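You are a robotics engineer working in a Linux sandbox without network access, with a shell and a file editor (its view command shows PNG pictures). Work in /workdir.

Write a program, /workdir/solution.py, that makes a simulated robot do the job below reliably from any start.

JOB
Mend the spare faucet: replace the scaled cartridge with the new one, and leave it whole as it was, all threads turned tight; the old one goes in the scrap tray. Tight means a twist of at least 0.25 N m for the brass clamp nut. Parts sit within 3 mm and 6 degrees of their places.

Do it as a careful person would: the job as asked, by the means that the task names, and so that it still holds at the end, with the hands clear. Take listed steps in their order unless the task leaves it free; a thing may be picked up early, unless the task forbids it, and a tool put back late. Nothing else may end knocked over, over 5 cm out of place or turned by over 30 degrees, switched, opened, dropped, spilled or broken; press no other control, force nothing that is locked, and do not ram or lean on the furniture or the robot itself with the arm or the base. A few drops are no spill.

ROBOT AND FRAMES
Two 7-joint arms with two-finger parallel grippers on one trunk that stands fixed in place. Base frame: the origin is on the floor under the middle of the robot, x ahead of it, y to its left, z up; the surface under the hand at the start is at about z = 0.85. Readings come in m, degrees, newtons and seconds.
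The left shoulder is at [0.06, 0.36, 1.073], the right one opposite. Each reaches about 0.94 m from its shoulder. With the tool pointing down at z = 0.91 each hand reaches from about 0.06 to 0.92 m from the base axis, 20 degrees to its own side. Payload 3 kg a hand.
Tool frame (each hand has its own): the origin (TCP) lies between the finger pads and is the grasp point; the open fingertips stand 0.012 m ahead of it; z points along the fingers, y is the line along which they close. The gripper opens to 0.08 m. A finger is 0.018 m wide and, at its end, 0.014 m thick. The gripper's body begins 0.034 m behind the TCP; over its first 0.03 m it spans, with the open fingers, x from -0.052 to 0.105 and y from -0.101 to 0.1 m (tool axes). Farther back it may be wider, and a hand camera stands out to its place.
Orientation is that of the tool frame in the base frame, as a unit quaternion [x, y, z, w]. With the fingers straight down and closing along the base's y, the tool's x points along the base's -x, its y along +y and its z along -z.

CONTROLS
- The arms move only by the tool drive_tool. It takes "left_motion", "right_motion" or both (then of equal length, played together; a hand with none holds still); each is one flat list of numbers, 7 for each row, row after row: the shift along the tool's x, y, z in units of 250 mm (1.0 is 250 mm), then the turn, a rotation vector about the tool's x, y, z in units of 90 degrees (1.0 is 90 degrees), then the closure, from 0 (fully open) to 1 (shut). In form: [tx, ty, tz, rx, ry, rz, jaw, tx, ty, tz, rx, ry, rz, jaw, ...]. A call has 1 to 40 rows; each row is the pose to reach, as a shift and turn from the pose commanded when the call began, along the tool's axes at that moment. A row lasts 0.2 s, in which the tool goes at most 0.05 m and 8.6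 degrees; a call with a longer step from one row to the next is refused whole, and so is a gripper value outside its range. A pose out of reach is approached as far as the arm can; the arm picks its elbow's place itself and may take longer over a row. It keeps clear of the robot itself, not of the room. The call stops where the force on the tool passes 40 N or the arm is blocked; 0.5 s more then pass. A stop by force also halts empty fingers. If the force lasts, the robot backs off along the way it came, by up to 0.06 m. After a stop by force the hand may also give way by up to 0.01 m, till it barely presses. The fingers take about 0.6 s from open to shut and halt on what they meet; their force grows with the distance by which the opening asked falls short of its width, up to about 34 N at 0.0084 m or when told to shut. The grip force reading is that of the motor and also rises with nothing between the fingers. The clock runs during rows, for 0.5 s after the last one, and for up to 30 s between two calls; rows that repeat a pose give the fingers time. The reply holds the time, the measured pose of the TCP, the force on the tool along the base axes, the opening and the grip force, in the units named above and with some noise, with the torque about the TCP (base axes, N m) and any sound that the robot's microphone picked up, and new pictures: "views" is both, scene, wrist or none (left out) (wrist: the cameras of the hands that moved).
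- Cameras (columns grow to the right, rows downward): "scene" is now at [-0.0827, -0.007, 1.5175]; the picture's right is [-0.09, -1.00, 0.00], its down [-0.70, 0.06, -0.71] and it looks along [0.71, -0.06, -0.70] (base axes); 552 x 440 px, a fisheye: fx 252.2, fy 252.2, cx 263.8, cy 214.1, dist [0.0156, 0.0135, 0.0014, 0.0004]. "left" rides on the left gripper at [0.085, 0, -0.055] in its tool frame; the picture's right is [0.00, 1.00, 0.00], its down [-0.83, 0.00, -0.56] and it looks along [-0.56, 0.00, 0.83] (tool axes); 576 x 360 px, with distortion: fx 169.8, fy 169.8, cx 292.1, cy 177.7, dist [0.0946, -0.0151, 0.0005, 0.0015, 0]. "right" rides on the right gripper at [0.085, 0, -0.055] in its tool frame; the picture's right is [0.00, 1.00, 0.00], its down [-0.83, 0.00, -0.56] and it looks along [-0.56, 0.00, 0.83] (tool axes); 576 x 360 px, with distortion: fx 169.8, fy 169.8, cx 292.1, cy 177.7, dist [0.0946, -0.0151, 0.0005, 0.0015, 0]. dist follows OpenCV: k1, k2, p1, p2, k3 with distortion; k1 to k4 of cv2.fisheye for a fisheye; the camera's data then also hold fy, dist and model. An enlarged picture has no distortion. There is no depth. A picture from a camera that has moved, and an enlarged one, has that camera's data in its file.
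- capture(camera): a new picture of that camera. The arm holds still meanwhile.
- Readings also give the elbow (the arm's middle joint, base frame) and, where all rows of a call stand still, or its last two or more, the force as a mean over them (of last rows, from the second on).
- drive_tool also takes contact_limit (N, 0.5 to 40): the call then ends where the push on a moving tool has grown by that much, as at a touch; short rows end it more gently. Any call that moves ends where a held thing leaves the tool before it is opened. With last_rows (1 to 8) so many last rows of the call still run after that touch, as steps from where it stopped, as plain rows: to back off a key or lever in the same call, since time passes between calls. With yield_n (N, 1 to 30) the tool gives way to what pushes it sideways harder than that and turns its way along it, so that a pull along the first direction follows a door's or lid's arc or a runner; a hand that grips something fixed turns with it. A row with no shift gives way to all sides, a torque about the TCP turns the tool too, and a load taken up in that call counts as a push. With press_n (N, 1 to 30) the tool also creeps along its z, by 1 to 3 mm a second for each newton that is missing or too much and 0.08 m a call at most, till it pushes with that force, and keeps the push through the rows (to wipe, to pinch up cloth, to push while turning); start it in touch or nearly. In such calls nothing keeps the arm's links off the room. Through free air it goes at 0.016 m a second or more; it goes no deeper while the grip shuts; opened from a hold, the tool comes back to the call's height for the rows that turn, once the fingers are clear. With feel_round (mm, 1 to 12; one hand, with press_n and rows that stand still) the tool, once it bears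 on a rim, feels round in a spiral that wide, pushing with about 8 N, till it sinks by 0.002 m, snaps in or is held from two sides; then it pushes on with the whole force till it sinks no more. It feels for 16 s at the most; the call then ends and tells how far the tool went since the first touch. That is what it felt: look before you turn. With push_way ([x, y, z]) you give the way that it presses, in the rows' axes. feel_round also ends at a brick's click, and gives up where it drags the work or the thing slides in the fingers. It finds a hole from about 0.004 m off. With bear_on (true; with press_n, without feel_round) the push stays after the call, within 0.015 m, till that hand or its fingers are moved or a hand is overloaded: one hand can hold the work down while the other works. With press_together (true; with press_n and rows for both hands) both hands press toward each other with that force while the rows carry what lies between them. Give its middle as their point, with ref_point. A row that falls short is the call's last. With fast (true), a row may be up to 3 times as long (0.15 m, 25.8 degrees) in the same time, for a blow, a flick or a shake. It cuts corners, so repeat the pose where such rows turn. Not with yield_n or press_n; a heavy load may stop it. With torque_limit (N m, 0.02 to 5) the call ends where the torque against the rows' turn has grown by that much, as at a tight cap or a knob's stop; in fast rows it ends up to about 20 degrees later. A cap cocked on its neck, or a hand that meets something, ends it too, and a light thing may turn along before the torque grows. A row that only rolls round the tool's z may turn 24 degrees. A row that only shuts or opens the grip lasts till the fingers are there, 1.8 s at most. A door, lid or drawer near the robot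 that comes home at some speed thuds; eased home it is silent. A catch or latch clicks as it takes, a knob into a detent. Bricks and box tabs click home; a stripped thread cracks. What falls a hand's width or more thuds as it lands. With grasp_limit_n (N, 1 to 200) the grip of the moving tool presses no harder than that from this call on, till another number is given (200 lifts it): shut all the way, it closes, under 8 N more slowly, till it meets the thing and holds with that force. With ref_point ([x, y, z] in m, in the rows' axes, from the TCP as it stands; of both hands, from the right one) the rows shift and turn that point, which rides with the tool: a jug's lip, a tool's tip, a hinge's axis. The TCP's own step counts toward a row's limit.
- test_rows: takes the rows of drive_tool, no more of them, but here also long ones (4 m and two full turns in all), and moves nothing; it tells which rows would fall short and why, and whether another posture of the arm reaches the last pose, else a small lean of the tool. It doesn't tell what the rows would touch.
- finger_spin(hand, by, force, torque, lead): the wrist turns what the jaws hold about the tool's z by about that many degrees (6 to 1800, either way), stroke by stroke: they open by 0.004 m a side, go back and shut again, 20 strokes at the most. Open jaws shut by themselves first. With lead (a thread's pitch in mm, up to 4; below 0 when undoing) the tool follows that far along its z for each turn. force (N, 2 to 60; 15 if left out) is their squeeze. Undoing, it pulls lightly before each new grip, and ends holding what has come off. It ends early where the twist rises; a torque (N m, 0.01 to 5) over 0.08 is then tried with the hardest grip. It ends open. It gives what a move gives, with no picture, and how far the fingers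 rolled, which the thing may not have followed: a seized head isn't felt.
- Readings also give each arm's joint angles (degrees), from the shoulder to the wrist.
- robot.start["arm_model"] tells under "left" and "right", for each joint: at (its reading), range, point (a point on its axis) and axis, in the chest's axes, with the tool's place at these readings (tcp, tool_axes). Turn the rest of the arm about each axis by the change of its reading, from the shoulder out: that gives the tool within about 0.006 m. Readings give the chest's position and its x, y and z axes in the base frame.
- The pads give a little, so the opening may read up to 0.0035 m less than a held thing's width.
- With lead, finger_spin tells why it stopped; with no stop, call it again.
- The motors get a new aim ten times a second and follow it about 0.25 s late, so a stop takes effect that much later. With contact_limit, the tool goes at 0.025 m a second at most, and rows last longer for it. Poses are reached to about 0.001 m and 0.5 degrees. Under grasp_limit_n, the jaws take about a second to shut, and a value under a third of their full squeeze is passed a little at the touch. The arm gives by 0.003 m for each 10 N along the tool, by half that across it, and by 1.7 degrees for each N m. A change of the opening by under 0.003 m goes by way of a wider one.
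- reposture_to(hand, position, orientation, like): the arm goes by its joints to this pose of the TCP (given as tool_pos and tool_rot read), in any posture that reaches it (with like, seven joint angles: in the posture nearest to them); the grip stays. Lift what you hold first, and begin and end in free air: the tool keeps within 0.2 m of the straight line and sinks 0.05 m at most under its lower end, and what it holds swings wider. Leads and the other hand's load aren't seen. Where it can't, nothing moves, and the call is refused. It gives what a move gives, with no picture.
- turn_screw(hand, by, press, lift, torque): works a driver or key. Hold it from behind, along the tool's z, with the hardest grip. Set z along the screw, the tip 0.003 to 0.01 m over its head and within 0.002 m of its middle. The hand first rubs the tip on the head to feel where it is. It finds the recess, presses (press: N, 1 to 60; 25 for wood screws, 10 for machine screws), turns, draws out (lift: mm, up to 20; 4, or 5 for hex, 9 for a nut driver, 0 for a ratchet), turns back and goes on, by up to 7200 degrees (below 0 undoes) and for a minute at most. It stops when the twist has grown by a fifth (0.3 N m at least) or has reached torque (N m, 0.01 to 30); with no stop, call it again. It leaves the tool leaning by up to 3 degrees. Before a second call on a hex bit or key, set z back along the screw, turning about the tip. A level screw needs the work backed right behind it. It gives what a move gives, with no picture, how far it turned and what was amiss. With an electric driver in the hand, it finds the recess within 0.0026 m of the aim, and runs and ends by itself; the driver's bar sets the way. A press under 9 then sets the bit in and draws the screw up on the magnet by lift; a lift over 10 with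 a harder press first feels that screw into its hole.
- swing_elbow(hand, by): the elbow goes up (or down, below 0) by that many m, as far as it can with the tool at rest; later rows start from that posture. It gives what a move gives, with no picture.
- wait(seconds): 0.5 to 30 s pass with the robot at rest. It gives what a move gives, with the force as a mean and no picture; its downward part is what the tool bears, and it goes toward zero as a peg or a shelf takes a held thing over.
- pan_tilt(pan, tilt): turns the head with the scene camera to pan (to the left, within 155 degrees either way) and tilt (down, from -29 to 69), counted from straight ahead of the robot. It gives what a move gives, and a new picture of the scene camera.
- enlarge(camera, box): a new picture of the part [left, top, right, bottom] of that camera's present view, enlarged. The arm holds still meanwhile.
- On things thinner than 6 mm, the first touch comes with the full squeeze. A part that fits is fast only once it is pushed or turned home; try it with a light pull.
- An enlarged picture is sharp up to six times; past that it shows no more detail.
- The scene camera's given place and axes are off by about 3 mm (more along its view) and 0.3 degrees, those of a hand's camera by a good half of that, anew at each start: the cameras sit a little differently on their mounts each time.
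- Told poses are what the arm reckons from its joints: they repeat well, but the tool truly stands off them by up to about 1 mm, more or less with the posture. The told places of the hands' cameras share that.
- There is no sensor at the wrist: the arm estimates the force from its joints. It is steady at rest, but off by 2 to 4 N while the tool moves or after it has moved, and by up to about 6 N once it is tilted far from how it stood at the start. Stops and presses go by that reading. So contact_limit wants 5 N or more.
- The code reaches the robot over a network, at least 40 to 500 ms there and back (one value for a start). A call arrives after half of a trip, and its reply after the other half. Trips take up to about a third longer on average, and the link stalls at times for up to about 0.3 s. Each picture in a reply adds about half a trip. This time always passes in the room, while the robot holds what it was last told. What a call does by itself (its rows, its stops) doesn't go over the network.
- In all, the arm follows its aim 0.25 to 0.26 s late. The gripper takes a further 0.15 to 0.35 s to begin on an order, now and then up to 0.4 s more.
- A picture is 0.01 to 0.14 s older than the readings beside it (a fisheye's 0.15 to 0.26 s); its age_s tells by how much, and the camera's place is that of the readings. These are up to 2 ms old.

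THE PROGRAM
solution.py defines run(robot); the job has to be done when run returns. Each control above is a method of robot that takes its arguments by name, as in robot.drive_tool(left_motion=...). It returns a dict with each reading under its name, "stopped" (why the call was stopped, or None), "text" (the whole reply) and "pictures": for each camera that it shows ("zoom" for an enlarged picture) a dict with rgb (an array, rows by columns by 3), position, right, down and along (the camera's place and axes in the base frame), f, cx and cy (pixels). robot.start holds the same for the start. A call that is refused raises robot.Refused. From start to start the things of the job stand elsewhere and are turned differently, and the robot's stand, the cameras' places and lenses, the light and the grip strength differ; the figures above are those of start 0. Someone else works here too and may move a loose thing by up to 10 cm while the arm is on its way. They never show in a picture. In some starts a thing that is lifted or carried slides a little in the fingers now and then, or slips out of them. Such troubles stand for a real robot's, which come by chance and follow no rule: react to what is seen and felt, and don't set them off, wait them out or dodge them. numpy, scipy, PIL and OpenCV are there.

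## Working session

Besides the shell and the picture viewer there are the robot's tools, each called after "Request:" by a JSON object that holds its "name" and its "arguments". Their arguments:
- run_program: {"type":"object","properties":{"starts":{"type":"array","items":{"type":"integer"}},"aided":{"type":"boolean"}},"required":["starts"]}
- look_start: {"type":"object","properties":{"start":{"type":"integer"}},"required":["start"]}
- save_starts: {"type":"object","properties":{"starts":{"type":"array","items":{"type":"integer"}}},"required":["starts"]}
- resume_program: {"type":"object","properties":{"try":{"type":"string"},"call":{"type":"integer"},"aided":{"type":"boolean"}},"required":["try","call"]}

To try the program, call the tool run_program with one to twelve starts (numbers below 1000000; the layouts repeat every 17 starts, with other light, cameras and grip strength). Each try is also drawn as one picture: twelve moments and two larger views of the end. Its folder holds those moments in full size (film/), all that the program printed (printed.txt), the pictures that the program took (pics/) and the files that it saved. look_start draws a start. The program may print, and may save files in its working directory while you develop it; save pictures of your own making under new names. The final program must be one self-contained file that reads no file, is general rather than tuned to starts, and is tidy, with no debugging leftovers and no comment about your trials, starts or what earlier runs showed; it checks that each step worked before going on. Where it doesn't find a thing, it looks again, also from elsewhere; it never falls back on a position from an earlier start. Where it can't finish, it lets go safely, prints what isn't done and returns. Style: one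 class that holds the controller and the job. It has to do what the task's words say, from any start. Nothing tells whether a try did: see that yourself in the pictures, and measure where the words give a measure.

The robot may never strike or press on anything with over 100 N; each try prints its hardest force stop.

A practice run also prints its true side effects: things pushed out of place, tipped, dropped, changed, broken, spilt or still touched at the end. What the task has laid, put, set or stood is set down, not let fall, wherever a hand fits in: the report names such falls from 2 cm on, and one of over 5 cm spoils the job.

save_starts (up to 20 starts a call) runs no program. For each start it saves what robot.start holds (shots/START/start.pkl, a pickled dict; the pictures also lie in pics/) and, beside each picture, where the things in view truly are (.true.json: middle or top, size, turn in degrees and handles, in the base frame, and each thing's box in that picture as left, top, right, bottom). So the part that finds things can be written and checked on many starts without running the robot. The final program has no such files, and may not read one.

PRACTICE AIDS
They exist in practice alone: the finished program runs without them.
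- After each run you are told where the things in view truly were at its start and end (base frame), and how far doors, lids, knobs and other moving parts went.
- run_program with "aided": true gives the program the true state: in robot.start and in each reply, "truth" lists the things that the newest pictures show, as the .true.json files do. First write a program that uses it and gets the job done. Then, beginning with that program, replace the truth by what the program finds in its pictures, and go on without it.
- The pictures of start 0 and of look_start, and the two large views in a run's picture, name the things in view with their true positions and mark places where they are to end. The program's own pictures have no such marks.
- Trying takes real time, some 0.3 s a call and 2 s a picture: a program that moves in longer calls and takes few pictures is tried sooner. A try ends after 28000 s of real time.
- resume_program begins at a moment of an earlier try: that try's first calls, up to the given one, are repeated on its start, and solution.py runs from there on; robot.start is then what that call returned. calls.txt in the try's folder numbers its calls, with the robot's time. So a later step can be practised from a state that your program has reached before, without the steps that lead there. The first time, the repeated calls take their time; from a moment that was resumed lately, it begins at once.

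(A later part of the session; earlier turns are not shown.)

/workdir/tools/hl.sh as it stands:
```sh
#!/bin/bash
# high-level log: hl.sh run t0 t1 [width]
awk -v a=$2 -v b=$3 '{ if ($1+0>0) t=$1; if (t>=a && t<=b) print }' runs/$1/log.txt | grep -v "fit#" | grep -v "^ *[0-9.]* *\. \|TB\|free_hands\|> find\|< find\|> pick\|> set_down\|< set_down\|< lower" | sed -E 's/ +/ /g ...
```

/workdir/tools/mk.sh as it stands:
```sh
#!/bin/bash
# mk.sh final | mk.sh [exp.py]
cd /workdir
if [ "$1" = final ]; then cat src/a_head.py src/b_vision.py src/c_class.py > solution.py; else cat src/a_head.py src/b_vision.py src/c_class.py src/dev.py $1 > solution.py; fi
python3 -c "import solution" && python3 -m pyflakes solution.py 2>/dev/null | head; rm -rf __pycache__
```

View /workdir/runs/025_start211/film.png

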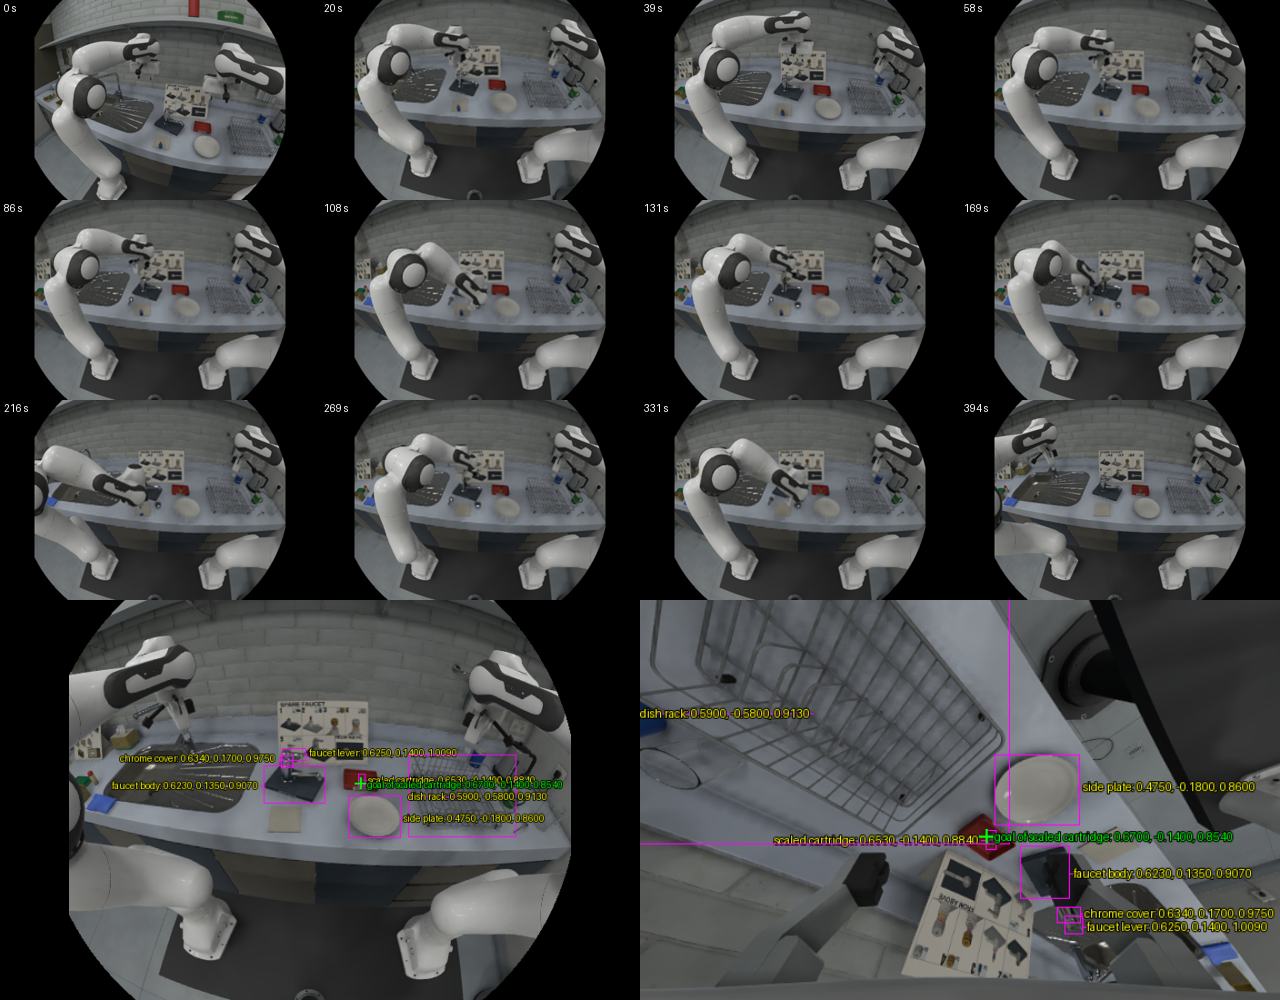

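```bash
cd /workdir; tools/mk.sh; grep -h "< tighten" runs/02[1234]_*/log.txt | awk '{print $4}' | sort -n | tr '\n' ' '
```

```text
0.08337 0.1174 0.35 0.5 0.53 0.53 0.55 0.6 0.63 0.66 0.67 0.74 0.74 0.75 0.75 0.76 0.82 1 
```

Request:
{"name": "run_program", "arguments": {"starts": [211,201,205,204,206,208,209], "aided": true}}

```text
start 211: the program ran to its end; ended at 393 s after 249 calls; force stops 0; side effects: none; picture: runs/026_start211/film.png
truly, at the start (base frame, m): faucet body middle [0.623, 0.135, 0.907], turned -107.0 degrees; cartridge middle [0.385, 0.148, 0.886], turned -13.0 degrees; chrome cover middle [0.634, 0.17, 0.975], turned -107.0 degrees; faucet lever middle [0.625, 0.14, 1.009], turned -107.0 degrees; spare scrap top [0.67, -0.14, 0.854], turned -90.0 degrees; side plate middle [0.475, -0.18, 0.86], turned -90.0 degrees
truly, at the end (base frame, m): faucet body middle [0.623, 0.135, 0.907], turned -108.0 degrees; chrome cover middle [0.634, 0.17, 0.975], turned -101.0 degrees; faucet lever middle [0.624, 0.141, 1.009], turned -108.0 degrees; scaled cartridge middle [0.654, -0.142, 0.884], turned -159.0 degrees; spare scrap top [0.67, -0.14, 0.854], turned -90.0 degrees; dish rack middle [0.59, -0.58, 0.913], turned -90.0 degrees; side plate middle [0.475, -0.18, 0.86], turned -90.0 degrees
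The clamp nut took a twist of 0.58 N m.
The faucet is mended.

start 201: the program ran to its end; ended at 521 s after 287 calls; force stops 0; side effects: none; picture: runs/026_start201/film.png
truly, at the start (base frame, m): faucet body middle [0.638, 0.103, 0.907], turned -82.0 degrees; cartridge middle [0.465, 0.066, 0.88], turned 143.0 degrees; chrome cover middle [0.633, 0.139, 0.975], turned -82.0 degrees; faucet lever middle [0.637, 0.108, 1.009], turned -82.0 degrees; spare scrap top [0.67, -0.19, 0.854], turned -90.0 degrees; side plate middle [0.475, -0.23, 0.86], turned -90.0 degrees; scrap tray middle [0.67, -0.19, 0.865], turned -90.0 degrees; faucet leaflet middle [0.854, -0.083, 0.983], turned -87.0 degrees
truly, at the end (base frame, m): faucet body middle [0.637, 0.105, 0.907], turned -84.0 degrees; cartridge middle [0.632, 0.141, 0.977], turned 132.0 degrees; chrome cover middle [0.633, 0.141, 0.975], turned -73.0 degrees; faucet lever middle [0.636, 0.11, 1.009], turned -85.0 degrees; scaled cartridge middle [0.665, -0.194, 0.884], turned -108.0 degrees; spare scrap top [0.67, -0.19, 0.854], turned -90.0 degrees; dish rack middle [0.59, -0.63, 0.913], turned -90.0 degrees; side plate middle [0.475, -0.23, 0.86], turned -90.0 degrees
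The clamp nut took a twist of 0.71 N m.
The faucet is mended.

start 205: the program ran to its end; ended at 3633 s after 1414 calls; force stops 0; side effects: none; picture: runs/026_start205/film.png
truly, at the start (base frame, m): faucet body middle [0.749, 0.098, 0.907], turned -72.0 degrees; cartridge middle [0.524, -0.013, 0.88], turned 89.0 degrees; chrome cover middle [0.737, 0.133, 0.975], turned -72.0 degrees; faucet lever middle [0.747, 0.103, 1.009], turned -72.0 degrees; spare scrap top [0.77, -0.24, 0.854], turned -90.0 degrees; spares pad middle [0.54, 0.13, 0.853], turned -90.0 degrees; side plate middle [0.575, -0.28, 0.86], turned -90.0 degrees; scrap tray middle [0.77, -0.24, 0.865], turned -90.0 degrees; faucet leaflet middle [0.988, -0.123, 0.983], turned -96.0 degrees
truly, at the end (base frame, m): faucet body middle [0.743, 0.107, 0.907], turned -84.0 degrees; cartridge middle [0.739, 0.143, 0.977], turned 90.0 degrees; chrome cover middle [0.738, 0.144, 0.975], turned 11.0 degrees; faucet lever middle [0.747, 0.114, 1.009], turned -74.0 degrees; scaled cartridge middle [0.768, -0.242, 0.884], turned -110.0 degrees; spare scrap top [0.77, -0.24, 0.854], turned -90.0 degrees; side plate middle [0.575, -0.28, 0.86], turned -90.0 degrees
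e brought upright; taking the step up again
the lever cannot be brought upright; taking the step up again
the lever cannot be brought upright; taking the step up again
the lever cannot be brought upright; taking the step up again
the lever slipped out of the fingers; taking the step up again
the lever cannot be brought upright; taking the step up again
the lever cannot be brought upright; taking the step up again
the lever cannot be brought upright; taking the step up again
The faucet is mended.

start 204: the program ran to its end; ended at 505 s after 294 calls; force stops 0; side effects: none; picture: runs/026_start204/film.png
truly, at the start (base frame, m): faucet body middle [0.704, 0.053, 0.907], turned -93.0 degrees; cartridge middle [0.46, 0.059, 0.862], turned -74.0 degrees; chrome cover middle [0.706, 0.09, 0.975], turned -93.0 degrees; faucet lever middle [0.704, 0.059, 1.009], turned -93.0 degrees; spare scrap top [0.77, -0.24, 0.854], turned -90.0 degrees; side plate middle [0.575, -0.28, 0.86], turned -90.0 degrees; scrap tray middle [0.77, -0.24, 0.865], turned -90.0 degrees; faucet leaflet middle [0.992, -0.038, 0.983], turned -100.0 degrees
truly, at the end (base frame, m): faucet body middle [0.705, 0.053, 0.907], turned -94.0 degrees; cartridge middle [0.708, 0.09, 0.977], turned 160.0 degrees; chrome cover middle [0.707, 0.09, 0.975], turned -107.0 degrees; faucet lever middle [0.704, 0.059, 1.009], turned -96.0 degrees; scaled cartridge middle [0.767, -0.241, 0.884], turned -51.0 degrees; spare scrap top [0.77, -0.24, 0.854], turned -90.0 degrees; side plate middle [0.575, -0.28, 0.86], turned -90.0 degrees
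the new cartridge slipped out of the fingers; taking the step up again
The clamp nut took a twist of 0.53 N m.
The faucet is mended.

start 206: the program ran to its end; ended at 573 s after 303 calls; force stops 0; side effects: none; picture: runs/026_start206/film.png
truly, at the start (base frame, m): faucet body middle [0.616, 0.058, 0.907], turned -105.0 degrees; cartridge middle [0.472, -0.066, 0.88], turned -41.0 degrees; chrome cover middle [0.626, 0.093, 0.975], turned -105.0 degrees; faucet lever middle [0.618, 0.063, 1.009], turned -105.0 degrees; spare scrap top [0.67, -0.24, 0.854], turned -90.0 degrees; side plate middle [0.475, -0.28, 0.86], turned -90.0 degrees; scrap tray middle [0.67, -0.24, 0.865], turned -90.0 degrees; spares pad middle [0.44, 0.13, 0.853], turned -90.0 degrees; faucet leaflet middle [0.898, -0.106, 0.983], turned -85.0 degrees
truly, at the end (base frame, m): faucet body middle [0.615, 0.058, 0.907], turned -106.0 degrees; cartridge middle [0.625, 0.093, 0.977], turned -98.0 degrees; chrome cover middle [0.625, 0.093, 0.975], turned 102.0 degrees; faucet lever middle [0.617, 0.063, 1.009], turned -106.0 degrees; scaled cartridge middle [0.665, -0.241, 0.884], turned -131.0 degrees; spare scrap top [0.67, -0.24, 0.854], turned -90.0 degrees; side plate middle [0.475, -0.28, 0.86], turned -90.0 degrees; dish rack middle [0.59, -0.68, 0.913], turned -90.0 degrees
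The clamp nut took a twist of 0.53 N m.
the lever is no longer where it was; taking the step up again
The faucet is mended.

start 208: the program ran to its end; ended at 478 s after 269 calls; force stops 0; side effects: none; picture: runs/026_start208/film.png
truly, at the start (base frame, m): faucet body middle [0.667, 0.113, 0.907], turned -91.0 degrees; cartridge middle [0.56, 0.058, 0.88], turned 89.0 degrees; chrome cover middle [0.668, 0.15, 0.975], turned -91.0 degrees; faucet lever middle [0.667, 0.118, 1.009], turned -91.0 degrees; spare scrap top [0.72, -0.14, 0.854], turned -90.0 degrees; side plate middle [0.525, -0.18, 0.86], turned -90.0 degrees; scrap tray middle [0.72, -0.14, 0.865], turned -90.0 degrees; spares pad middle [0.49, 0.23, 0.853], turned -90.0 degrees
truly, at the end (base frame, m): faucet body middle [0.666, 0.113, 0.907], turned -91.0 degrees; cartridge middle [0.667, 0.149, 0.977], turned 16.0 degrees; chrome cover middle [0.666, 0.15, 0.975], turned -107.0 degrees; faucet lever middle [0.666, 0.118, 1.009], turned -91.0 degrees; scaled cartridge middle [0.719, -0.139, 0.884], turned 13.0 degrees; spare scrap top [0.72, -0.14, 0.854], turned -90.0 degrees; dish rack middle [0.64, -0.58, 0.913], turned -90.0 degrees; spares pad middle [0.49, 0.23, 0.853], turned -90.0 degrees; side plate middle [0.525, -0.18, 0.86], turned -90.0 degrees
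The clamp nut took a twist of 0.52 N m.
The faucet is mended.

start 209: the program ran to its end; ended at 507 s after 290 calls; force stops 0; side effects: none; picture: runs/026_start209/film.png
truly, at the start (base frame, m): faucet body middle [0.734, 0.068, 0.907], turned -77.0 degrees; cartridge middle [0.587, -0.084, 0.88], turned 96.0 degrees; chrome cover middle [0.726, 0.103, 0.975], turned -77.0 degrees; faucet lever middle [0.732, 0.073, 1.009], turned -77.0 degrees; spare scrap top [0.77, -0.24, 0.854], turned -90.0 degrees; side plate middle [0.575, -0.28, 0.86], turned -90.0 degrees; spares pad middle [0.54, 0.13, 0.853], turned -90.0 degrees
truly, at the end (base frame, m): faucet body middle [0.733, 0.067, 0.907], turned -77.0 degrees; cartridge middle [0.724, 0.103, 0.977], turned 94.0 degrees; chrome cover middle [0.725, 0.103, 0.975], turned -55.0 degrees; faucet lever middle [0.732, 0.073, 1.009], turned -77.0 degrees; scaled cartridge middle [0.769, -0.243, 0.884], turned -113.0 degrees; spare scrap top [0.77, -0.24, 0.854], turned -90.0 degrees; side plate middle [0.575, -0.28, 0.86], turned -90.0 degrees
The clamp nut took a twist of 0.57 N m.
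The faucet is mended.
```

```bash
cd /workdir; grep -n "MOVED\|> put_on\|slipped\|< tighten" runs/026_start205/log.txt | cut -c1-150 | head -40; tools/hl.sh 026_start205 0 760 190 | grep -v "suspects\|< find \|< lower\|< set_down\|free_hands" | sed -n '/put_on lever/,$p' | head -60
```

```text
214: 284.8    MOVED scaled cartridge [0.607, -0.114, 0.88] 0 -> [0.611, -0.115, 0.88] 0
236: 302.7  > put_on new cartridge
274: 345.2  > put_on clamp nut
331: 436.4    < tighten 0.2771  cpu 0.0 
347: 454.5    < tighten 2.695e-17  cpu 0.0 
361: 469.9    < tighten 0.07572  cpu 0.0 
375: 485.4    < tighten 0.1602  cpu 0.0 
391: 503.1    < tighten 0.1605  cpu 0.0 
395: 509.4    MOVED cartridge [0.744, 0.143, 0.977] 0 -> [0.74, 0.143, 0.977] 0
396: 509.4    MOVED brass clamp nut [0.744, 0.143, 0.972] 0 -> [0.74, 0.144, 0.973] 0
400: 511.7    < tighten 0.53  cpu 0.0 
415: 525.5  > put_on chrome cover
454: 567.4  > put_on lever
469:the lever slipped out of the fingers; taking the step up again
472: 582.9  > put_on lever
515: 669.1     MOVED faucet lever [0.65, -0.092, 0.892] 92 -> [0.646, -0.131, 0.864] 90
695: 981.9  > put_on lever
913:1371.8  > put_on lever
1131:1718.5  > put_on lever
1346:2107.9  > put_on lever
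1479:the lever slipped out of the fingers; taking the step up again
1483:2345.6  > put_on lever
1700:2721.2  > put_on lever
1918:3077.9  > put_on lever
2142:3460.3  > put_on lever
 567.4 > put_on lever
 567.4 < plan_grasp lever cost=1.232 hand=left tool=[632.5 27.5 865.4] lean 179.7@149 x@59.0 opening=0.05575 width=0.0357 TRUE [616. 1. 866.] tilt 0 yaw -120.0
 571.1 < confirm lever True TRUE [616. 1. 866.] tilt 0 yaw -120.0
 580.2 < in_hand True [ 0.2 -0.2 15.4] lean 0.0@63 x@0.4 
 580.2 < pick lever left TRUE [617. 0. 896.] tilt 1 yaw -121.0
 580.2 > insert lever
the lever slipped out of the fingers; taking the step up again
 582.9 > put_on lever
 582.9 > inspect lever
 590.4 hunt#64 v[65, 66] 0.34 [ 716.4 131.8 1008.7] lean 1.5@54 x@58.7
 590.4 < inspect lever TRUE [642. -42. 863.] tilt 176 yaw -146.0
 610.0 > examine lever [660. -20. 850.]
 618.5 hunt#65 v[69, 70] 0.83 [668.6 -24.5 877.4] lean 175.6@-161 x@-145.2
 618.5 < examine lever (0.8254, [668.6 -24.5 877.4] lean 175.6@-161 x@-145.2) TRUE [642. -42. 863.] tilt 176 yaw -146.0
 618.5 < plan_grasp lever cost=131 hand=left tool=[667.5 -24.9 869.1] lean 150.0@37 x@-146.0 opening=0.05603 width=0.0357 TRUE [642. -42. 863.] tilt 176 yaw -146.0
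 640.2 < confirm lever True TRUE [642. -42. 863.] tilt 176 yaw -146.0
 651.2 hunt#68 v[72] 0.52 [666.1 -25.1 907.2] lean 177.0@-160 x@-145.1
 651.2 < in_hand True [-3.6 0.2 -7.6] lean 146.8@-179 x@-179.4 
 651.2 < pick lever left TRUE [642. -42. 893.] tilt 176 yaw -146.0
 651.2 < plan_set_down ([644. -68. 850.], 200, 100) 
 651.2 > lower left [644. -68. 850.] 200 100
 659.8 < in_hand True [-7.7 0.4 -5.6] lean 146.9@-179 x@-179.5 
 669.1 MOVED faucet lever [0.65, -0.092, 0.892] 92 -> [0.646, -0.131, 0.864] 90
 681.6 > examine lever [ 640. -104. 850.]
 690.3 hunt#70 v[76, 77] 0.65 [ 626.5 -102.5 868.2] lean 89.9@6 x@-84.3
 690.3 < examine lever (0.6537, [ 626.5 -102.5 868.2] lean 89.9@6 x@-84.3) TRUE [ 646. -131. 864.] tilt 90 yaw -84.0
 690.3 < plan_grasp lever cost=194.4 hand=left tool=[ 658.1 -162.3 866.6] lean 174.9@-64 x@104.5 opening=0.02891 width=0.0088 TRUE [ 646. -131. 864.] tilt 90 yaw -84.0
 708.9 < confirm lever True TRUE [ 646. -131. 864.] tilt 90 yaw -84.0
 719.5 < in_hand True [ 65.9 -14.9 -7. ] lean 92.3@80 x@-10.9 
 719.5 < pick lever left TRUE [ 646. -130. 894.] tilt 90 yaw -85.0
 719.5 < plan_set_down ([644. -68. 850.], -80, 90) 
 719.5 > lower left [644. -68. 850.] -80 90
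 721.8 < in_hand True [ 66.3 -15. -7.5] lean 92.4@80 x@-10.7 
 737.2 > examine lever [640. -76. 850.]
 745.7 hunt#74 v[83, 84] 0.63 [627.9 -70.2 867.6] lean 88.9@2 x@-88.2
 745.7 < examine lever (0.6331, [627.9 -70.2 867.6] lean 88.9@2 x@-88.2) TRUE [ 645. -100. 864.] tilt 90 yaw -88.0
 745.7 < plan_grasp lever cost=188.8 hand=left tool=[ 655.3 -132.1 866. ] lean 178.0@11 x@100.6 opening=0.02908 width=0.0088 TRUE [ 645. -100. 864.] tilt 90 yaw -88.0
```

```bash
cd /workdir; tail -42 runs/026_start205/log.txt | cut -c1-200
```

```text
3567.5     < examine lever (0.7085, [634.1 -75.  849.7] lean 0.7@-152 x@170.1)  cpu 19.0   TRUE [603. -69. 866.] tilt 0 yaw 170.0 z [0.85, 0.883]
3567.5    < find lever   cpu 19.2   TRUE [603. -69. 866.] tilt 0 yaw 170.0 z [0.85, 0.883]
3567.5    < plan_grasp lever cost=2.55 hand=left tool=[633.9 -75.1 865.3] lean 179.6@80 x@-9.9 opening=0.05573 width=0.0357  cpu 0.1   TRUE [603. -69. 866.] tilt 0 yaw 170.0 z [0.85, 0.883]
3591.1    . 1390 drive l 15  [631.2 -77.  936.1] y169.8 t0.4 F [-0.4, -0.7, 0.1] Tz 0.09 w 0.0561 0.1 j [32, 38, 8, 83, -6, 59, -150] 
3591.1     fit#323 v[414] 0.81 [633.6 -75.1 849.7] lean 0.1@-76 x@170.4
3591.1    < confirm lever True  cpu 0.2   TRUE [603. -69. 866.] tilt 0 yaw 170.0 z [0.85, 0.883]
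3593.1    . 1392 drive l 3  [631.5 -76.8 905.9] y170.4 t0.3 F [-0.5, -0.1, -0.2] Tz 0.26 w 0.0561 0.0 j [32, 41, 8, 84, -6, 56, -149] 
3594.2    . 1393 drive l 1  [631.5 -76.8 906.1] y170.4 t0.3 F [-0.7, 0.1, 0.2] Tz 0.24 w 0.0561 0.0 j [32, 41, 8, 84, -6, 56, -149] 
3595.3    . 1394 drive l 1  [633.4 -75.9 904.9] y170.4 t0.3 F [-1.6, 0.2, -0.1] Tz 0.21 w 0.0561 0.0 j [32, 41, 7, 83, -6, 56, -149] 
3598.1    . 1395 drive l 10 {'contact_limit': 8} [633.5 -75.6 864.9] y170.4 t0.3 F [-0.9, 0.7, 0.1] Tz 0.22 w 0.0561 0.0 j [31, 44, 8, 84, -7, 52, -149] 
3599.9    . 1396 drive l 1  [633.5 -75.5 864.8] y170.4 t0.3 F [-1.2, 0.6, 0.1] Tz 0.14 w 0.0356 40.0 j [31, 44, 7, 84, -7, 52, -149] 
3602.3    . 1397 drive l 7 {'contact_limit': 12} [633.1 -75.1 895.3] y170.4 t0.3 F [-0.1, -0.1, -1.2] Tz 0.07 w 0.0356 40.2 j [31, 42, 8, 84, -7, 55, -149] 
3602.3     fit#324 v[415] 0.81 [632.6 -75.3 879.8] lean 0.0@-113 x@170.1
3602.3    < in_hand True [-0.6 -0.1 15.1] lean 0.0@-177 x@-0.3 cpu 0.1 
3602.3   < pick lever left  cpu 19.7   TRUE [602. -69. 897.] tilt 0 yaw 170.0 z [0.88, 0.913]
3602.3   > insert lever
3606.9    . 1399 drive l 16  [ 739.2  143.7 1071.7] y-74.3 t0.2 F [0.1, 0.1, -0.7] Tz 0.29 w 0.0356 39.9 j [27, 31, -13, 75, 7, 75, -60] 
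3606.9    fit#325 v[416] 0.78 [738.7 143.1 850. ] lean 0.0@0 x@-73.8
3606.9     fit#326 v[417] 0.80 [ 739.5  142.9 1056.6] lean 0.0@108 x@-75.5
3606.9    < in_hand True [-0.4 -0.2 15. ] lean 0.0@-175 x@-1.1 cpu 0.1 
3609.7    . 1402 drive l 3  [ 739.2  143.9 1030. ] y-72.9 t0.2 F [0.1, 0.2, 0.2] Tz 0.17 w 0.0356 39.8 j [29, 33, -15, 79, 9, 70, -60] 
3612.0    . 1403 drive l 13 {'contact_limit': 6} [ 738.8  143.4 1019.9] y-72.9 t0.4 F [-2.5, -0.6, -2.1] Tz 0.16 w 0.0356 39.6 j [29, 33, -15, 80, 9, 69, -60] stopped in row 7 (left hand): the force o
3615.1    . 1404 drive l 1 {'press_n': 10, 'feel_round': 3} [ 738.4  143.9 1007. ] y-72.9 t0.4 F [1.6, -0.9, 0.3] Tz 0.25 w 0.0356 39.6 j [29, 34, -15, 81, 9, 67, -60] stopped in row 1 (left hand): it
3616.5    . 1405 drive l 3 {'contact_limit': 14} [ 738.4  143.9 1007. ] y-72.9 t0.4 F [0.0, -0.2, 7.0] Tz 0.22 w 0.0356 40.1 j [29, 34, -15, 81, 9, 67, -60] 
3617.6    . 1406 drive l 1  [ 738.4  143.9 1007. ] y-72.9 t0.4 F [1.4, -0.8, 0.7] Tz 0.22 w 0.0356 39.8 j [29, 34, -15, 81, 9, 67, -60] 
3619.1    . 1407 drive l 1  [ 738.4  143.9 1007. ] y-72.9 t0.4 F [1.2, -0.5, 0.1] Tz 0.22 w 0.0537 0.0 j [29, 34, -15, 81, 9, 67, -60] 
3619.1   < insert lever   cpu 0.4   TRUE [ 747.  114. 1009.] tilt 0 yaw -74.0 z [0.992, 1.025]
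3620.7   . 1408 drive l 4  [ 739.4  144.  1077. ] y-72.9 t0.4 F [-0.2, -0.3, 0.1] Tz 0.13 w 0.0537 0.1 j [28, 32, -14, 74, 8, 76, -59] 
3620.7    > inspect lever
3622.6     . 1409 drive l 3  [ 738.4  142.7 1087.7] y-73.9 t0.2 F [0.1, -0.1, 0.6] Tz 0.09 w 0.0796 0.1 j [28, 31, -14, 73, 8, 77, -60] 
3624.9     . 1411 drive l 5  [ 738.7  142.7 1087.9] y26.9 t0.2 F [-0.9, -0.3, -0.4] Tz 0.13 w 0.0796 0.2 j [38, 33, -29, 73, 16, 78, 37] 
3627.2     . 1413 drive l 5  [ 739.4  143.2 1088.1] y-74.2 t0.1 F [0.4, 0.1, 0.2] Tz 0.12 w 0.0796 0.1 j [28, 32, -15, 72, 8, 77, -60] 
3627.2     fit#327 v[418, 419] 0.47 [738.5 143.2 850. ] lean 0.0@0 x@-73.3
3627.2     fit#328 v[418, 419] 0.75 [738.6 143.3 850. ] lean 0.0@0 x@-73.5
3627.2     fit#329 v[418, 419] 0.78 [738.5 143.2 992.5] lean 0.2@45 x@-73.6
3627.2    < inspect lever [738.5 143.2 992.5] lean 0.2@45 x@-73.6  cpu 1.0   TRUE [ 747.  114. 1009.] tilt 0 yaw -74.0 z [0.992, 1.025]
3627.2   < is_home lever True  cpu 1.0   TRUE [ 747.  114. 1009.] tilt 0 yaw -74.0 z [0.992, 1.025]
3627.2  < put_on lever True  cpu 58.2   TRUE [ 747.  114. 1009.] tilt 0 yaw -74.0 z [0.992, 1.025]
3627.2  > free_hands <bound method traced.<locals>.f of <<run_path>.Dev object at 0x7eff9a7a8c20>>
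3627.2  < free_hands   cpu 0.0 
3632.6  . 1414 drive l 17  [ 449.8  449.6 1219.3] y-45.2 t0.2 F [0.7, -1.4, -0.2] Tz 0.06 w 0.0796 0.0 j [18, -32, -24, 125, -12, 85, -46] 
The faucet is mended.
```

```bash
cd /workdir; sed -n 290,413p runs/026_start205/log.txt | sed 's/  */ /g; s/ j \[.*\] / /; s/stopped in row \([0-9]*\).*/STOP\1/' | cut -c1-160
```

```text
 364.2 . 190 drive l 12 [ 738.9 130.9 1051.9] y-72.0 t0.3 F [-0.7, 0.3, -0.2] Tz 0.02 w 0.0409 39.7 
 364.2 fit#47 v[53] 0.73 [737.6 131.9 850. ] lean 0.0@0 x@-71.7
 364.2 fit#48 v[54] 0.93 [ 738.9 131.2 1033.7] lean 0.0@105 x@-147.7
 364.2 < in_hand True [ 0.6 -0.3 18.2] lean 0.0@166 x@-75.7 cpu 0.1 
 366.9 . 193 drive l 3 [ 738.2 131. 1009.1] y-72.0 t0.2 F [-0.9, 0.1, -0.8] Tz 0.09 w 0.0409 39.6 
 371.0 . 194 drive l 16 {'contact_limit': 6} [738.7 130.8 983.4] y-72.0 t0.2 F [-0.3, 0.8, 0.1] Tz 0.05 w 0.0409 40.2 STOP16
 372.3 . 195 drive l 1 [738.7 130.8 983.4] y-72.0 t0.2 F [-0.7, 0.8, 0.1] Tz 0.07 w 0.059 0.1 
 372.3 < insert clamp nut cpu 0.3 TRUE [737. 133. 977.] tilt 0 yaw -43.0 z [0.962, 0.991]
 372.3 > screw_down
 374.9 . 196 drive l 8 [738.8 130.4 983.6] y89.6 t0.2 F [0.3, 0.2, -0.6] Tz -0.11 w 0.059 0.0 
 375.9 . 197 drive l 1 [736.8 131.8 980.9] y89.4 t0.2 F [0.2, -0.3, 0.0] Tz -0.02 w 0.059 0.0 
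 377.8 . 198 drive l 1 [737.3 131.8 980.7] y89.4 t0.2 F [0.3, -0.2, -0.2] Tz -0.03 w 0.04 39.7 
 383.1 . 199 drive l 12 {'torque_limit': 0.3} [737.7 132.5 979.5] y-163.6 t0.1 F [2.3, 2.1, 2.2] Tz 0.09 w 0.04 39.7 
 384.9 . 200 drive l 1 [737.6 132.5 979.3] y-163.9 t0.1 F [-0.3, 0.0, -0.3] Tz 0.11 w 0.0581 0.1 
 387.9 . 201 drive l 11 [737.4 132.1 977.9] y84.4 t0.3 F [-1.9, 0.2, 0.2] Tz 0.25 w 0.0581 0.0 
 389.0 . 202 drive l 1 [737.1 131.9 979.5] y83.8 t0.3 F [-1.7, 0.9, -1.1] Tz 0.16 w 0.0581 0.0 
 390.9 . 203 drive l 1 [737.2 131.9 979.5] y83.8 t0.3 F [-1.4, 0.8, -1.3] Tz 0.13 w 0.0405 40.0 
 394.2 . 204 drive l 12 {'torque_limit': 0.3} [737.8 132.6 978.6] y-163.9 t0.4 F [2.6, 3.4, 0.7] Tz 0.0 w 0.0405 40.0 
 396.1 . 205 drive l 1 [737.7 132.5 978.5] y-163.9 t0.4 F [-0.3, 0.0, -0.5] Tz 0.01 w 0.0583 0.0 
 399.2 . 206 drive l 11 [737.2 132.2 977. ] y84.2 t0.3 F [0.4, -0.4, -1.4] Tz 0.05 w 0.0583 0.0 
 400.2 . 207 drive l 1 [736.8 132.4 978.2] y84.1 t0.3 F [-0.4, -0.8, -0.7] Tz 0.06 w 0.0583 0.0 
 402.2 . 208 drive l 1 [737.2 132.4 978.1] y84.1 t0.3 F [-0.5, -0.7, -0.8] Tz 0.06 w 0.0409 40.1 
 406.2 . 209 drive l 12 {'torque_limit': 0.3} [737.6 132.5 977.1] y-164.0 t0.1 F [2.5, 2.7, 0.2] Tz -0.03 w 0.0409 40.0 
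 408.5 . 210 drive l 1 [737.5 132.4 977.1] y-164.5 t0.1 F [-0.4, -0.3, -0.6] Tz -0.07 w 0.059 0.1 
 411.7 . 211 drive l 11 [737. 132. 976.4] y83.9 t0.2 F [-0.9, -0.4, -0.8] Tz 0.18 w 0.059 0.1 
 412.7 . 212 drive l 1 [737. 131.6 977.7] y83.7 t0.2 F [-0.4, -0.2, -1.6] Tz 0.11 w 0.059 0.0 
 414.9 . 213 drive l 1 [737.3 131.5 977.7] y83.7 t0.3 F [3.3, -0.2, -1.6] Tz 0.13 w 0.0407 40.0 
 418.2 . 214 drive l 12 {'torque_limit': 0.3} [738. 132.5 976.5] y-165.3 t0.2 F [1.9, 2.3, 0.5] Tz -0.02 w 0.0407 39.9 
 419.8 . 215 drive l 1 [736.9 131.5 975.4] y-164.8 t0.2 F [-1.3, -0.2, -0.7] Tz 0.12 w 0.0587 0.0 
 422.9 . 216 drive l 11 [737. 132.2 975.6] y83.0 t0.5 F [-1.1, 0.4, 0.9] Tz 0.1 w 0.0587 0.1 
 424.0 . 217 drive l 1 [736.8 131.6 976.4] y82.7 t0.5 F [-1.0, -0.4, -0.2] Tz 0.14 w 0.0587 0.0 
 425.9 . 218 drive l 1 [737.1 131.6 976.4] y82.7 t0.4 F [-0.5, -1.4, 0.4] Tz 0.22 w 0.0398 40.0 
 428.1 . 219 drive l 12 {'torque_limit': 0.3} [735.7 132.2 976.1] y-22.5 t0.1 F [-2.7, -0.9, 0.9] Tz -0.75 w 0.0398 39.9 STOP7
 429.2 . 220 drive l 1 [735.9 132.2 976.1] y-23.8 t0.0 F [-3.4, -0.4, 0.6] Tz 1.13 w 0.0398 40.0 
 430.2 . 221 drive l 1 [736.1 132.1 976.1] y-27.3 t0.2 F [-2.4, 0.6, 2.0] Tz 1.01 w 0.0398 39.9 
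 431.2 . 222 drive l 1 [736.7 132.4 976.2] y-31.5 t0.4 F [3.2, -1.3, -0.1] Tz 1.19 w 0.0405 40.0 
 432.3 . 223 drive l 1 [736.7 132.3 976.2] y-35.7 t0.0 F [0.5, -3.5, -1.0] Tz 0.92 w 0.0407 40.5 
 433.3 . 224 drive l 1 [736.5 132.5 976.2] y-40.2 t0.0 F [-1.7, -1.5, -0.5] Tz 0.78 w 0.0409 39.6 
 434.4 . 225 drive l 1 [736.4 132.5 976.2] y-44.2 t0.3 F [-0.4, -0.3, -0.7] Tz 0.66 w 0.0411 39.3 
 435.4 . 226 drive l 1 [736.3 132.6 976.2] y-48.3 t0.0 F [-1.3, -0.6, -1.3] Tz 0.5 w 0.0409 40.2 
 436.4 . 227 drive l 1 [736.5 132.6 976.2] y-52.7 t0.0 F [-2.3, -0.6, -0.7] Tz 0.42 w 0.0405 39.8 
 436.4 < tighten 0.2771 cpu 0.0 
 437.6 . 228 drive l 1 [736.6 132.6 976.3] y-53.1 t0.2 F [-0.4, -0.2, 0.0] Tz 0.1 w 0.0583 0.0 
 439.8 . 229 drive l 7 [736.6 132.5 976.4] y88.7 t0.5 F [-0.5, -0.8, -0.3] Tz 0.19 w 0.0583 0.1 
 440.8 . 230 drive l 1 [739. 131.9 976.3] y88.4 t0.5 F [-0.1, -0.5, 0.2] Tz 0.24 w 0.0583 0.1 
 441.9 . 231 drive l 1 [738.9 131.7 976.1] y88.2 t0.5 F [-0.1, -0.8, 0.0] Tz 0.23 w 0.0583 0.1 
 442.9 . 232 drive l 1 [737.6 132.8 976.2] y89.6 t0.3 F [-0.4, -0.8, -0.1] Tz 0.13 w 0.0583 0.0 
 444.9 . 233 drive l 1 [736.6 132.8 976.1] y89.8 t0.3 F [-7.0, -0.2, 3.5] Tz 0.34 w 0.04 39.4 
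 446.1 . 234 drive l 13 {'torque_limit': 0.3} [736.7 133. 976.1] y88.7 t0.3 F [2.1, 0.7, -1.1] Tz -0.43 w 0.0398 38.7 STOP3
 447.2 . 235 drive l 1 [736.5 133.3 976.1] y87.6 t0.2 F [-2.6, -1.1, 0.1] Tz 1.05 w 0.0398 39.7 
 448.3 . 236 drive l 1 [736.6 132.8 976.1] y83.2 t0.4 F [-2.5, -0.8, -1.4] Tz 0.94 w 0.0405 40.2 
 449.3 . 237 drive l 1 [736.5 132.8 976.1] y79.0 t0.4 F [-2.2, 0.2, -1.6] Tz 0.74 w 0.0407 40.2 
 450.4 . 238 drive l 1 [736.6 132.9 976.1] y74.8 t0.6 F [-0.4, -1.6, 0.6] Tz 0.53 w 0.0409 39.9 
 451.4 . 239 drive l 1 [736.6 133.1 976.1] y70.7 t0.5 F [-2.5, -0.1, 0.8] Tz 0.68 w 0.0411 40.2 
 452.4 . 240 drive l 1 [736.5 133.1 976.1] y66.6 t0.4 F [-3.5, -0.2, 1.4] Tz 0.58 w 0.0409 39.7 
 453.4 . 241 drive l 1 [736.6 133.3 976.2] y62.3 t0.6 F [1.5, -0.9, 0.6] Tz 0.28 w 0.0405 40.1 
 454.5 . 242 drive l 1 [736.5 133. 976.2] y58.0 t0.5 F [-1.1, 1.1, -0.6] Tz 0.12 w 0.0398 39.9 
 454.5 < tighten 2.695e-17 cpu 0.0 
 455.9 . 243 drive l 1 [736.4 132.9 976.1] y57.8 t0.5 F [-0.2, -0.3, -0.2] Tz -0.01 w 0.0579 0.2 
 457.2 . 244 drive l 2 [736.6 132.2 976. ] y94.9 t0.3 F [-0.4, 0.2, -1.4] Tz 0.01 w 0.0579 0.1 
 458.2 . 245 drive l 1 [737.7 132.1 976.2] y94.8 t0.3 F [-0.3, 0.4, -1.1] Tz -0.02 w 0.0579 0.1 
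 460.1 . 246 drive l 1 [736.3 131.9 976.3] y94.5 t0.2 F [-4.8, 1.0, 0.6] Tz -0.11 w 0.0407 39.6 
 461.5 . 247 drive l 13 {'torque_limit': 0.3} [737.5 133.4 976.4] y85.5 t0.2 F [-6.5, 3.5, -0.6] Tz 0.01 w 0.0396 36.4 STOP3
 462.7 . 248 drive l 1 [736.5 132.7 976.3] y87.9 t0.0 F [-3.1, 3.5, -0.1] Tz 0.85 w 0.0398 36.7 
 463.7 . 249 drive l 1 [736.7 132.8 976.3] y83.8 t0.2 F [-2.8, 2.2, 0.3] Tz 1.03 w 0.04 37.6 
 464.7 . 250 drive l 1 [736.6 132.2 976.3] y80.0 t0.2 F [-0.1, 1.3, -0.3] Tz 1.01 w 0.0407 39.3 
 465.8 . 251 drive l 1 [736.5 132.1 976.3] y75.5 t0.2 F [0.9, -0.3, -1.4] Tz 0.81 w 0.0409 40.1 
 466.8 . 252 drive l 1 [736.5 132.2 976.3] y71.6 t0.2 F [-3.3, -0.3, 0.9] Tz 0.75 w 0.0411 39.8 
 467.8 . 253 drive l 1 [736.3 132.2 976.3] y67.3 t0.3 F [-1.9, 0.8, -1.2] Tz 0.48 w 0.0409 39.8 
 468.9 . 254 drive l 1 [736.3 132.4 976.3] y63.3 t0.4 F [-3.8, -0.5, 0.3] Tz 0.48 w 0.0407 39.5 
 469.9 . 255 drive l 1 [736.2 132.6 976.3] y59.0 t0.5 F [-1.3, 1.0, -0.9] Tz 0.17 w 0.0405 37.9 
 469.9 < tighten 0.07572 cpu 0.0 
 471.4 . 256 drive l 1 [736.3 131.6 976.3] y58.2 t0.4 F [0.0, -0.7, -0.7] Tz 0.04 w 0.0583 0.0 
 472.6 . 257 drive l 2 [736.7 131.5 976.7] y95.3 t0.1 F [-0.3, -0.8, -0.8] Tz -0.06 w 0.0583 0.1 
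 473.6 . 258 drive l 1 [737.1 131. 975.6] y94.9 t0.1 F [-0.3, -0.1, -1.2] Tz 0.01 w 0.0583 0.0 
 475.8 . 259 drive l 1 [737.3 131. 975.6] y94.8 t0.2 F [7.3, 0.4, -1.2] Tz 0.13 w 0.0409 39.3 
 477.0 . 260 drive l 13 {'torque_limit': 0.3} [736.3 130.6 975.1] y93.7 t0.4 F [-1.2, -0.6, 0.1] Tz -0.4 w 0.0398 35.8 STOP3
 478.0 . 261 drive l 1 [736.2 130. 975. ] y91.9 t0.2 F [-1.2, -2.0, -0.8] Tz 0.85 w 0.0398 35.0 
 479.1 . 262 drive l 1 [736.3 129.3 975.2] y88.2 t0.3 F [-3.1, -2.9, -0.8] Tz 0.84 w 0.04 37.1 
 480.1 . 263 drive l 1 [735.8 128.7 975.1] y84.1 t0.3 F [-4.2, -4.5, -0.1] Tz 0.83 w 0.0405 38.1 
 481.2 . 264 drive l 1 [735.7 127.4 975.2] y79.8 t0.3 F [-3.5, -1.4, -1.5] Tz 0.7 w 0.0407 39.5 
 482.2 . 265 drive l 1 [735.4 126.8 975.4] y75.5 t0.5 F [-7.2, -7.2, 1.2] Tz 0.84 w 0.0407 39.8 
 483.3 . 266 drive l 1 [734.4 126.3 975.2] y71.0 t0.4 F [-5.8, -7.1, 0.8] Tz 0.44 w 0.0403 36.6 
 484.3 . 267 drive l 1 [734. 126.1 975.2] y67.2 t0.3 F [-12.8, -6.5, 9.1] Tz 0.62 w 0.0396 35.1 
 485.4 . 268 drive l 1 [734.8 127.3 975.2] y63.1 t0.4 F [-7.6, -6.1, 0.0] Tz 0.62 w 0.0396 33.8 
 485.4 < tighten 0.1602 cpu 0.0 
 487.2 . 269 drive l 1 [735. 127.8 975. ] y62.9 t0.4 F [-1.0, 1.3, -0.2] Tz 0.15 w 0.0574 0.2 
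 488.5 . 270 drive l 2 [737.4 131. 975.6] y94.6 t0.2 F [-1.1, -0.5, -2.1] Tz 0.01 w 0.0574 0.1 
 489.5 . 271 drive l 1 [738.3 132.6 976.8] y94.2 t0.2 F [-0.8, 0.1, -1.4] Tz 0.06 w 0.0574 0.0 
 490.5 . 272 drive l 1 [738.4 132.6 976.7] y94.2 t0.2 F [-0.7, 0.2, -1.5] Tz 0.08 w 0.0574 0.1 
 491.6 . 273 drive l 1 [737.5 131.3 975.5] y95.8 t0.2 F [-0.3, -0.2, -1.4] Tz 0.15 w 0.0574 0.0 
 493.5 . 274 drive l 1 [738.7 132. 976.1] y95.6 t0.2 F [2.8, 2.0, 0.0] Tz -0.12 w 0.0403 39.6 
 494.8 . 275 drive l 13 {'torque_limit': 0.3} [738.5 130.3 975.9] y92.1 t0.2 F [0.4, -1.0, -0.9] Tz -0.31 w 0.0396 37.5 STOP3
 495.8 . 276 drive l 1 [738. 130.5 975.9] y90.6 t0.2 F [1.0, -2.6, -0.4] Tz 0.5 w 0.0396 38.2 
 496.9 . 277 drive l 1 [737.4 130.3 976.2] y86.9 t0.2 F [-1.3, -2.5, -0.9] Tz 0.74 w 0.0396 38.3 
 497.9 . 278 drive l 1 [737.2 130.5 976.2] y82.9 t0.0 F [-1.3, -1.3, -0.8] Tz 0.91 w 0.04 38.4 
 498.9 . 279 drive l 1 [736.9 129.8 976.2] y78.2 t0.0 F [-3.5, -4.7, -1.0] Tz 0.73 w 0.04 39.1 
 500.0 . 280 drive l 1 [735.9 129. 976.2] y73.6 t0.0 F [-8.0, -5.0, 0.3] Tz 0.3 w 0.0392 36.0 
 501.0 . 281 drive l 1 [736.2 129.2 976.2] y69.6 t0.0 F [-8.9, -3.6, -0.3] Tz 0.39 w 0.0387 33.8 
 502.1 . 282 drive l 1 [736. 129.2 976.2] y65.3 t0.2 F [-8.8, -3.3, 1.0] Tz 0.33 w 0.0383 31.9 
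 503.1 . 283 drive l 1 [736.5 129.8 976.3] y61.8 t0.3 F [-6.3, -4.6, 0.7] Tz 0.42 w 0.0378 38.8 
 503.1 < tighten 0.1605 cpu 0.0 
 505.2 . 284 drive l 1 [736.6 129.6 976.3] y61.8 t0.1 F [0.5, -0.9, -1.2] Tz 0.17 w 0.0559 0.1 
 506.5 . 285 drive l 2 [737.9 131.1 976.7] y93.2 t0.3 F [-0.9, 0.2, 0.0] Tz -0.01 w 0.0559 0.1 
 507.5 . 286 drive l 1 [737.8 132.3 976.1] y92.9 t0.3 F [-1.0, 0.3, -0.3] Tz 0.04 w 0.0559 0.1 
 509.4 MOVED cartridge [0.744, 0.143, 0.977] 0 -> [0.74, 0.143, 0.977] 0
 509.4 MOVED brass clamp nut [0.744, 0.143, 0.972] 0 -> [0.74, 0.144, 0.973] 0
 509.4 . 287 drive l 1 [740.1 133.5 976.5] y93.0 t0.2 F [8.3, -0.2, -1.2] Tz 0.08 w 0.0398 40.0 
 510.7 . 288 drive l 13 {'torque_limit': 0.3} [739. 132.2 976.2] y92.1 t0.3 F [1.0, -2.8, -0.7] Tz -0.29 w 0.0396 39.5 STOP3
 511.7 . 289 drive l 1 [738.5 132.1 976.2] y89.7 t0.1 F [-2.6, -3.0, 0.3] Tz 0.7 w 0.0396 38.7 
 511.7 < tighten 0.53 cpu 0.0 
 513.6 . 290 drive l 1 [738.5 132.1 976.3] y89.5 t0.1 F [0.1, 0.1, 0.7] Tz 0.09 w 0.0576 0.1 
The clamp nut took a twist of 0.53 N m.
 513.6 < screw_down cpu 0.2 
 515.2 . 291 drive l 4 [ 738.9 133.2 1046.6] y88.5 t0.5 F [-0.5, 0.3, -0.2] Tz -0.01 w 0.0576 0.0 
 515.2 > inspect clamp nut
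 520.9 . 292 drive l 22 [ 738. 134. 1056.7] y-71.3 t0.4 F [-0.5, 0.2, -0.9] Tz 0.07 w 0.0796 0.1 
 523.2 . 294 drive l 5 [ 738.1 132.7 1056.8] y29.2 t0.5 F [-0.8, -0.7, -0.4] Tz 0.09 w 0.0796 0.1 
 525.5 . 296 drive l 5 [ 738. 133. 1056.9] y-71.4 t0.3 F [-0.6, -0.6, -1.1] Tz 0.08 w 0.0796 0.1 
 525.5 fit#49 v[55, 56] 0.37 [738.9 143.2 850. ] lean 0.0@0 x@-71.7
 525.5 fit#50 v[55, 56] 0.78 [738.8 143.4 850. ] lean 0.0@0 x@-72.2
 525.5 fit#51 v[55, 56] 0.92 [738.9 143.4 957.9] lean 0.1@-156 x@-72.3
 525.5 < inspect clamp nut [738.9 143.4 957.9] lean 0.1@-156 x@-72.3 cpu 0.6 TRUE [738. 144. 972.] tilt 0 yaw -74.0 z [0.958, 0.987]
 525.5 < is_home clamp nut True cpu 0.6 TRUE [738. 144. 972.] tilt 0 yaw -74.0 z [0.958, 0.987]
```

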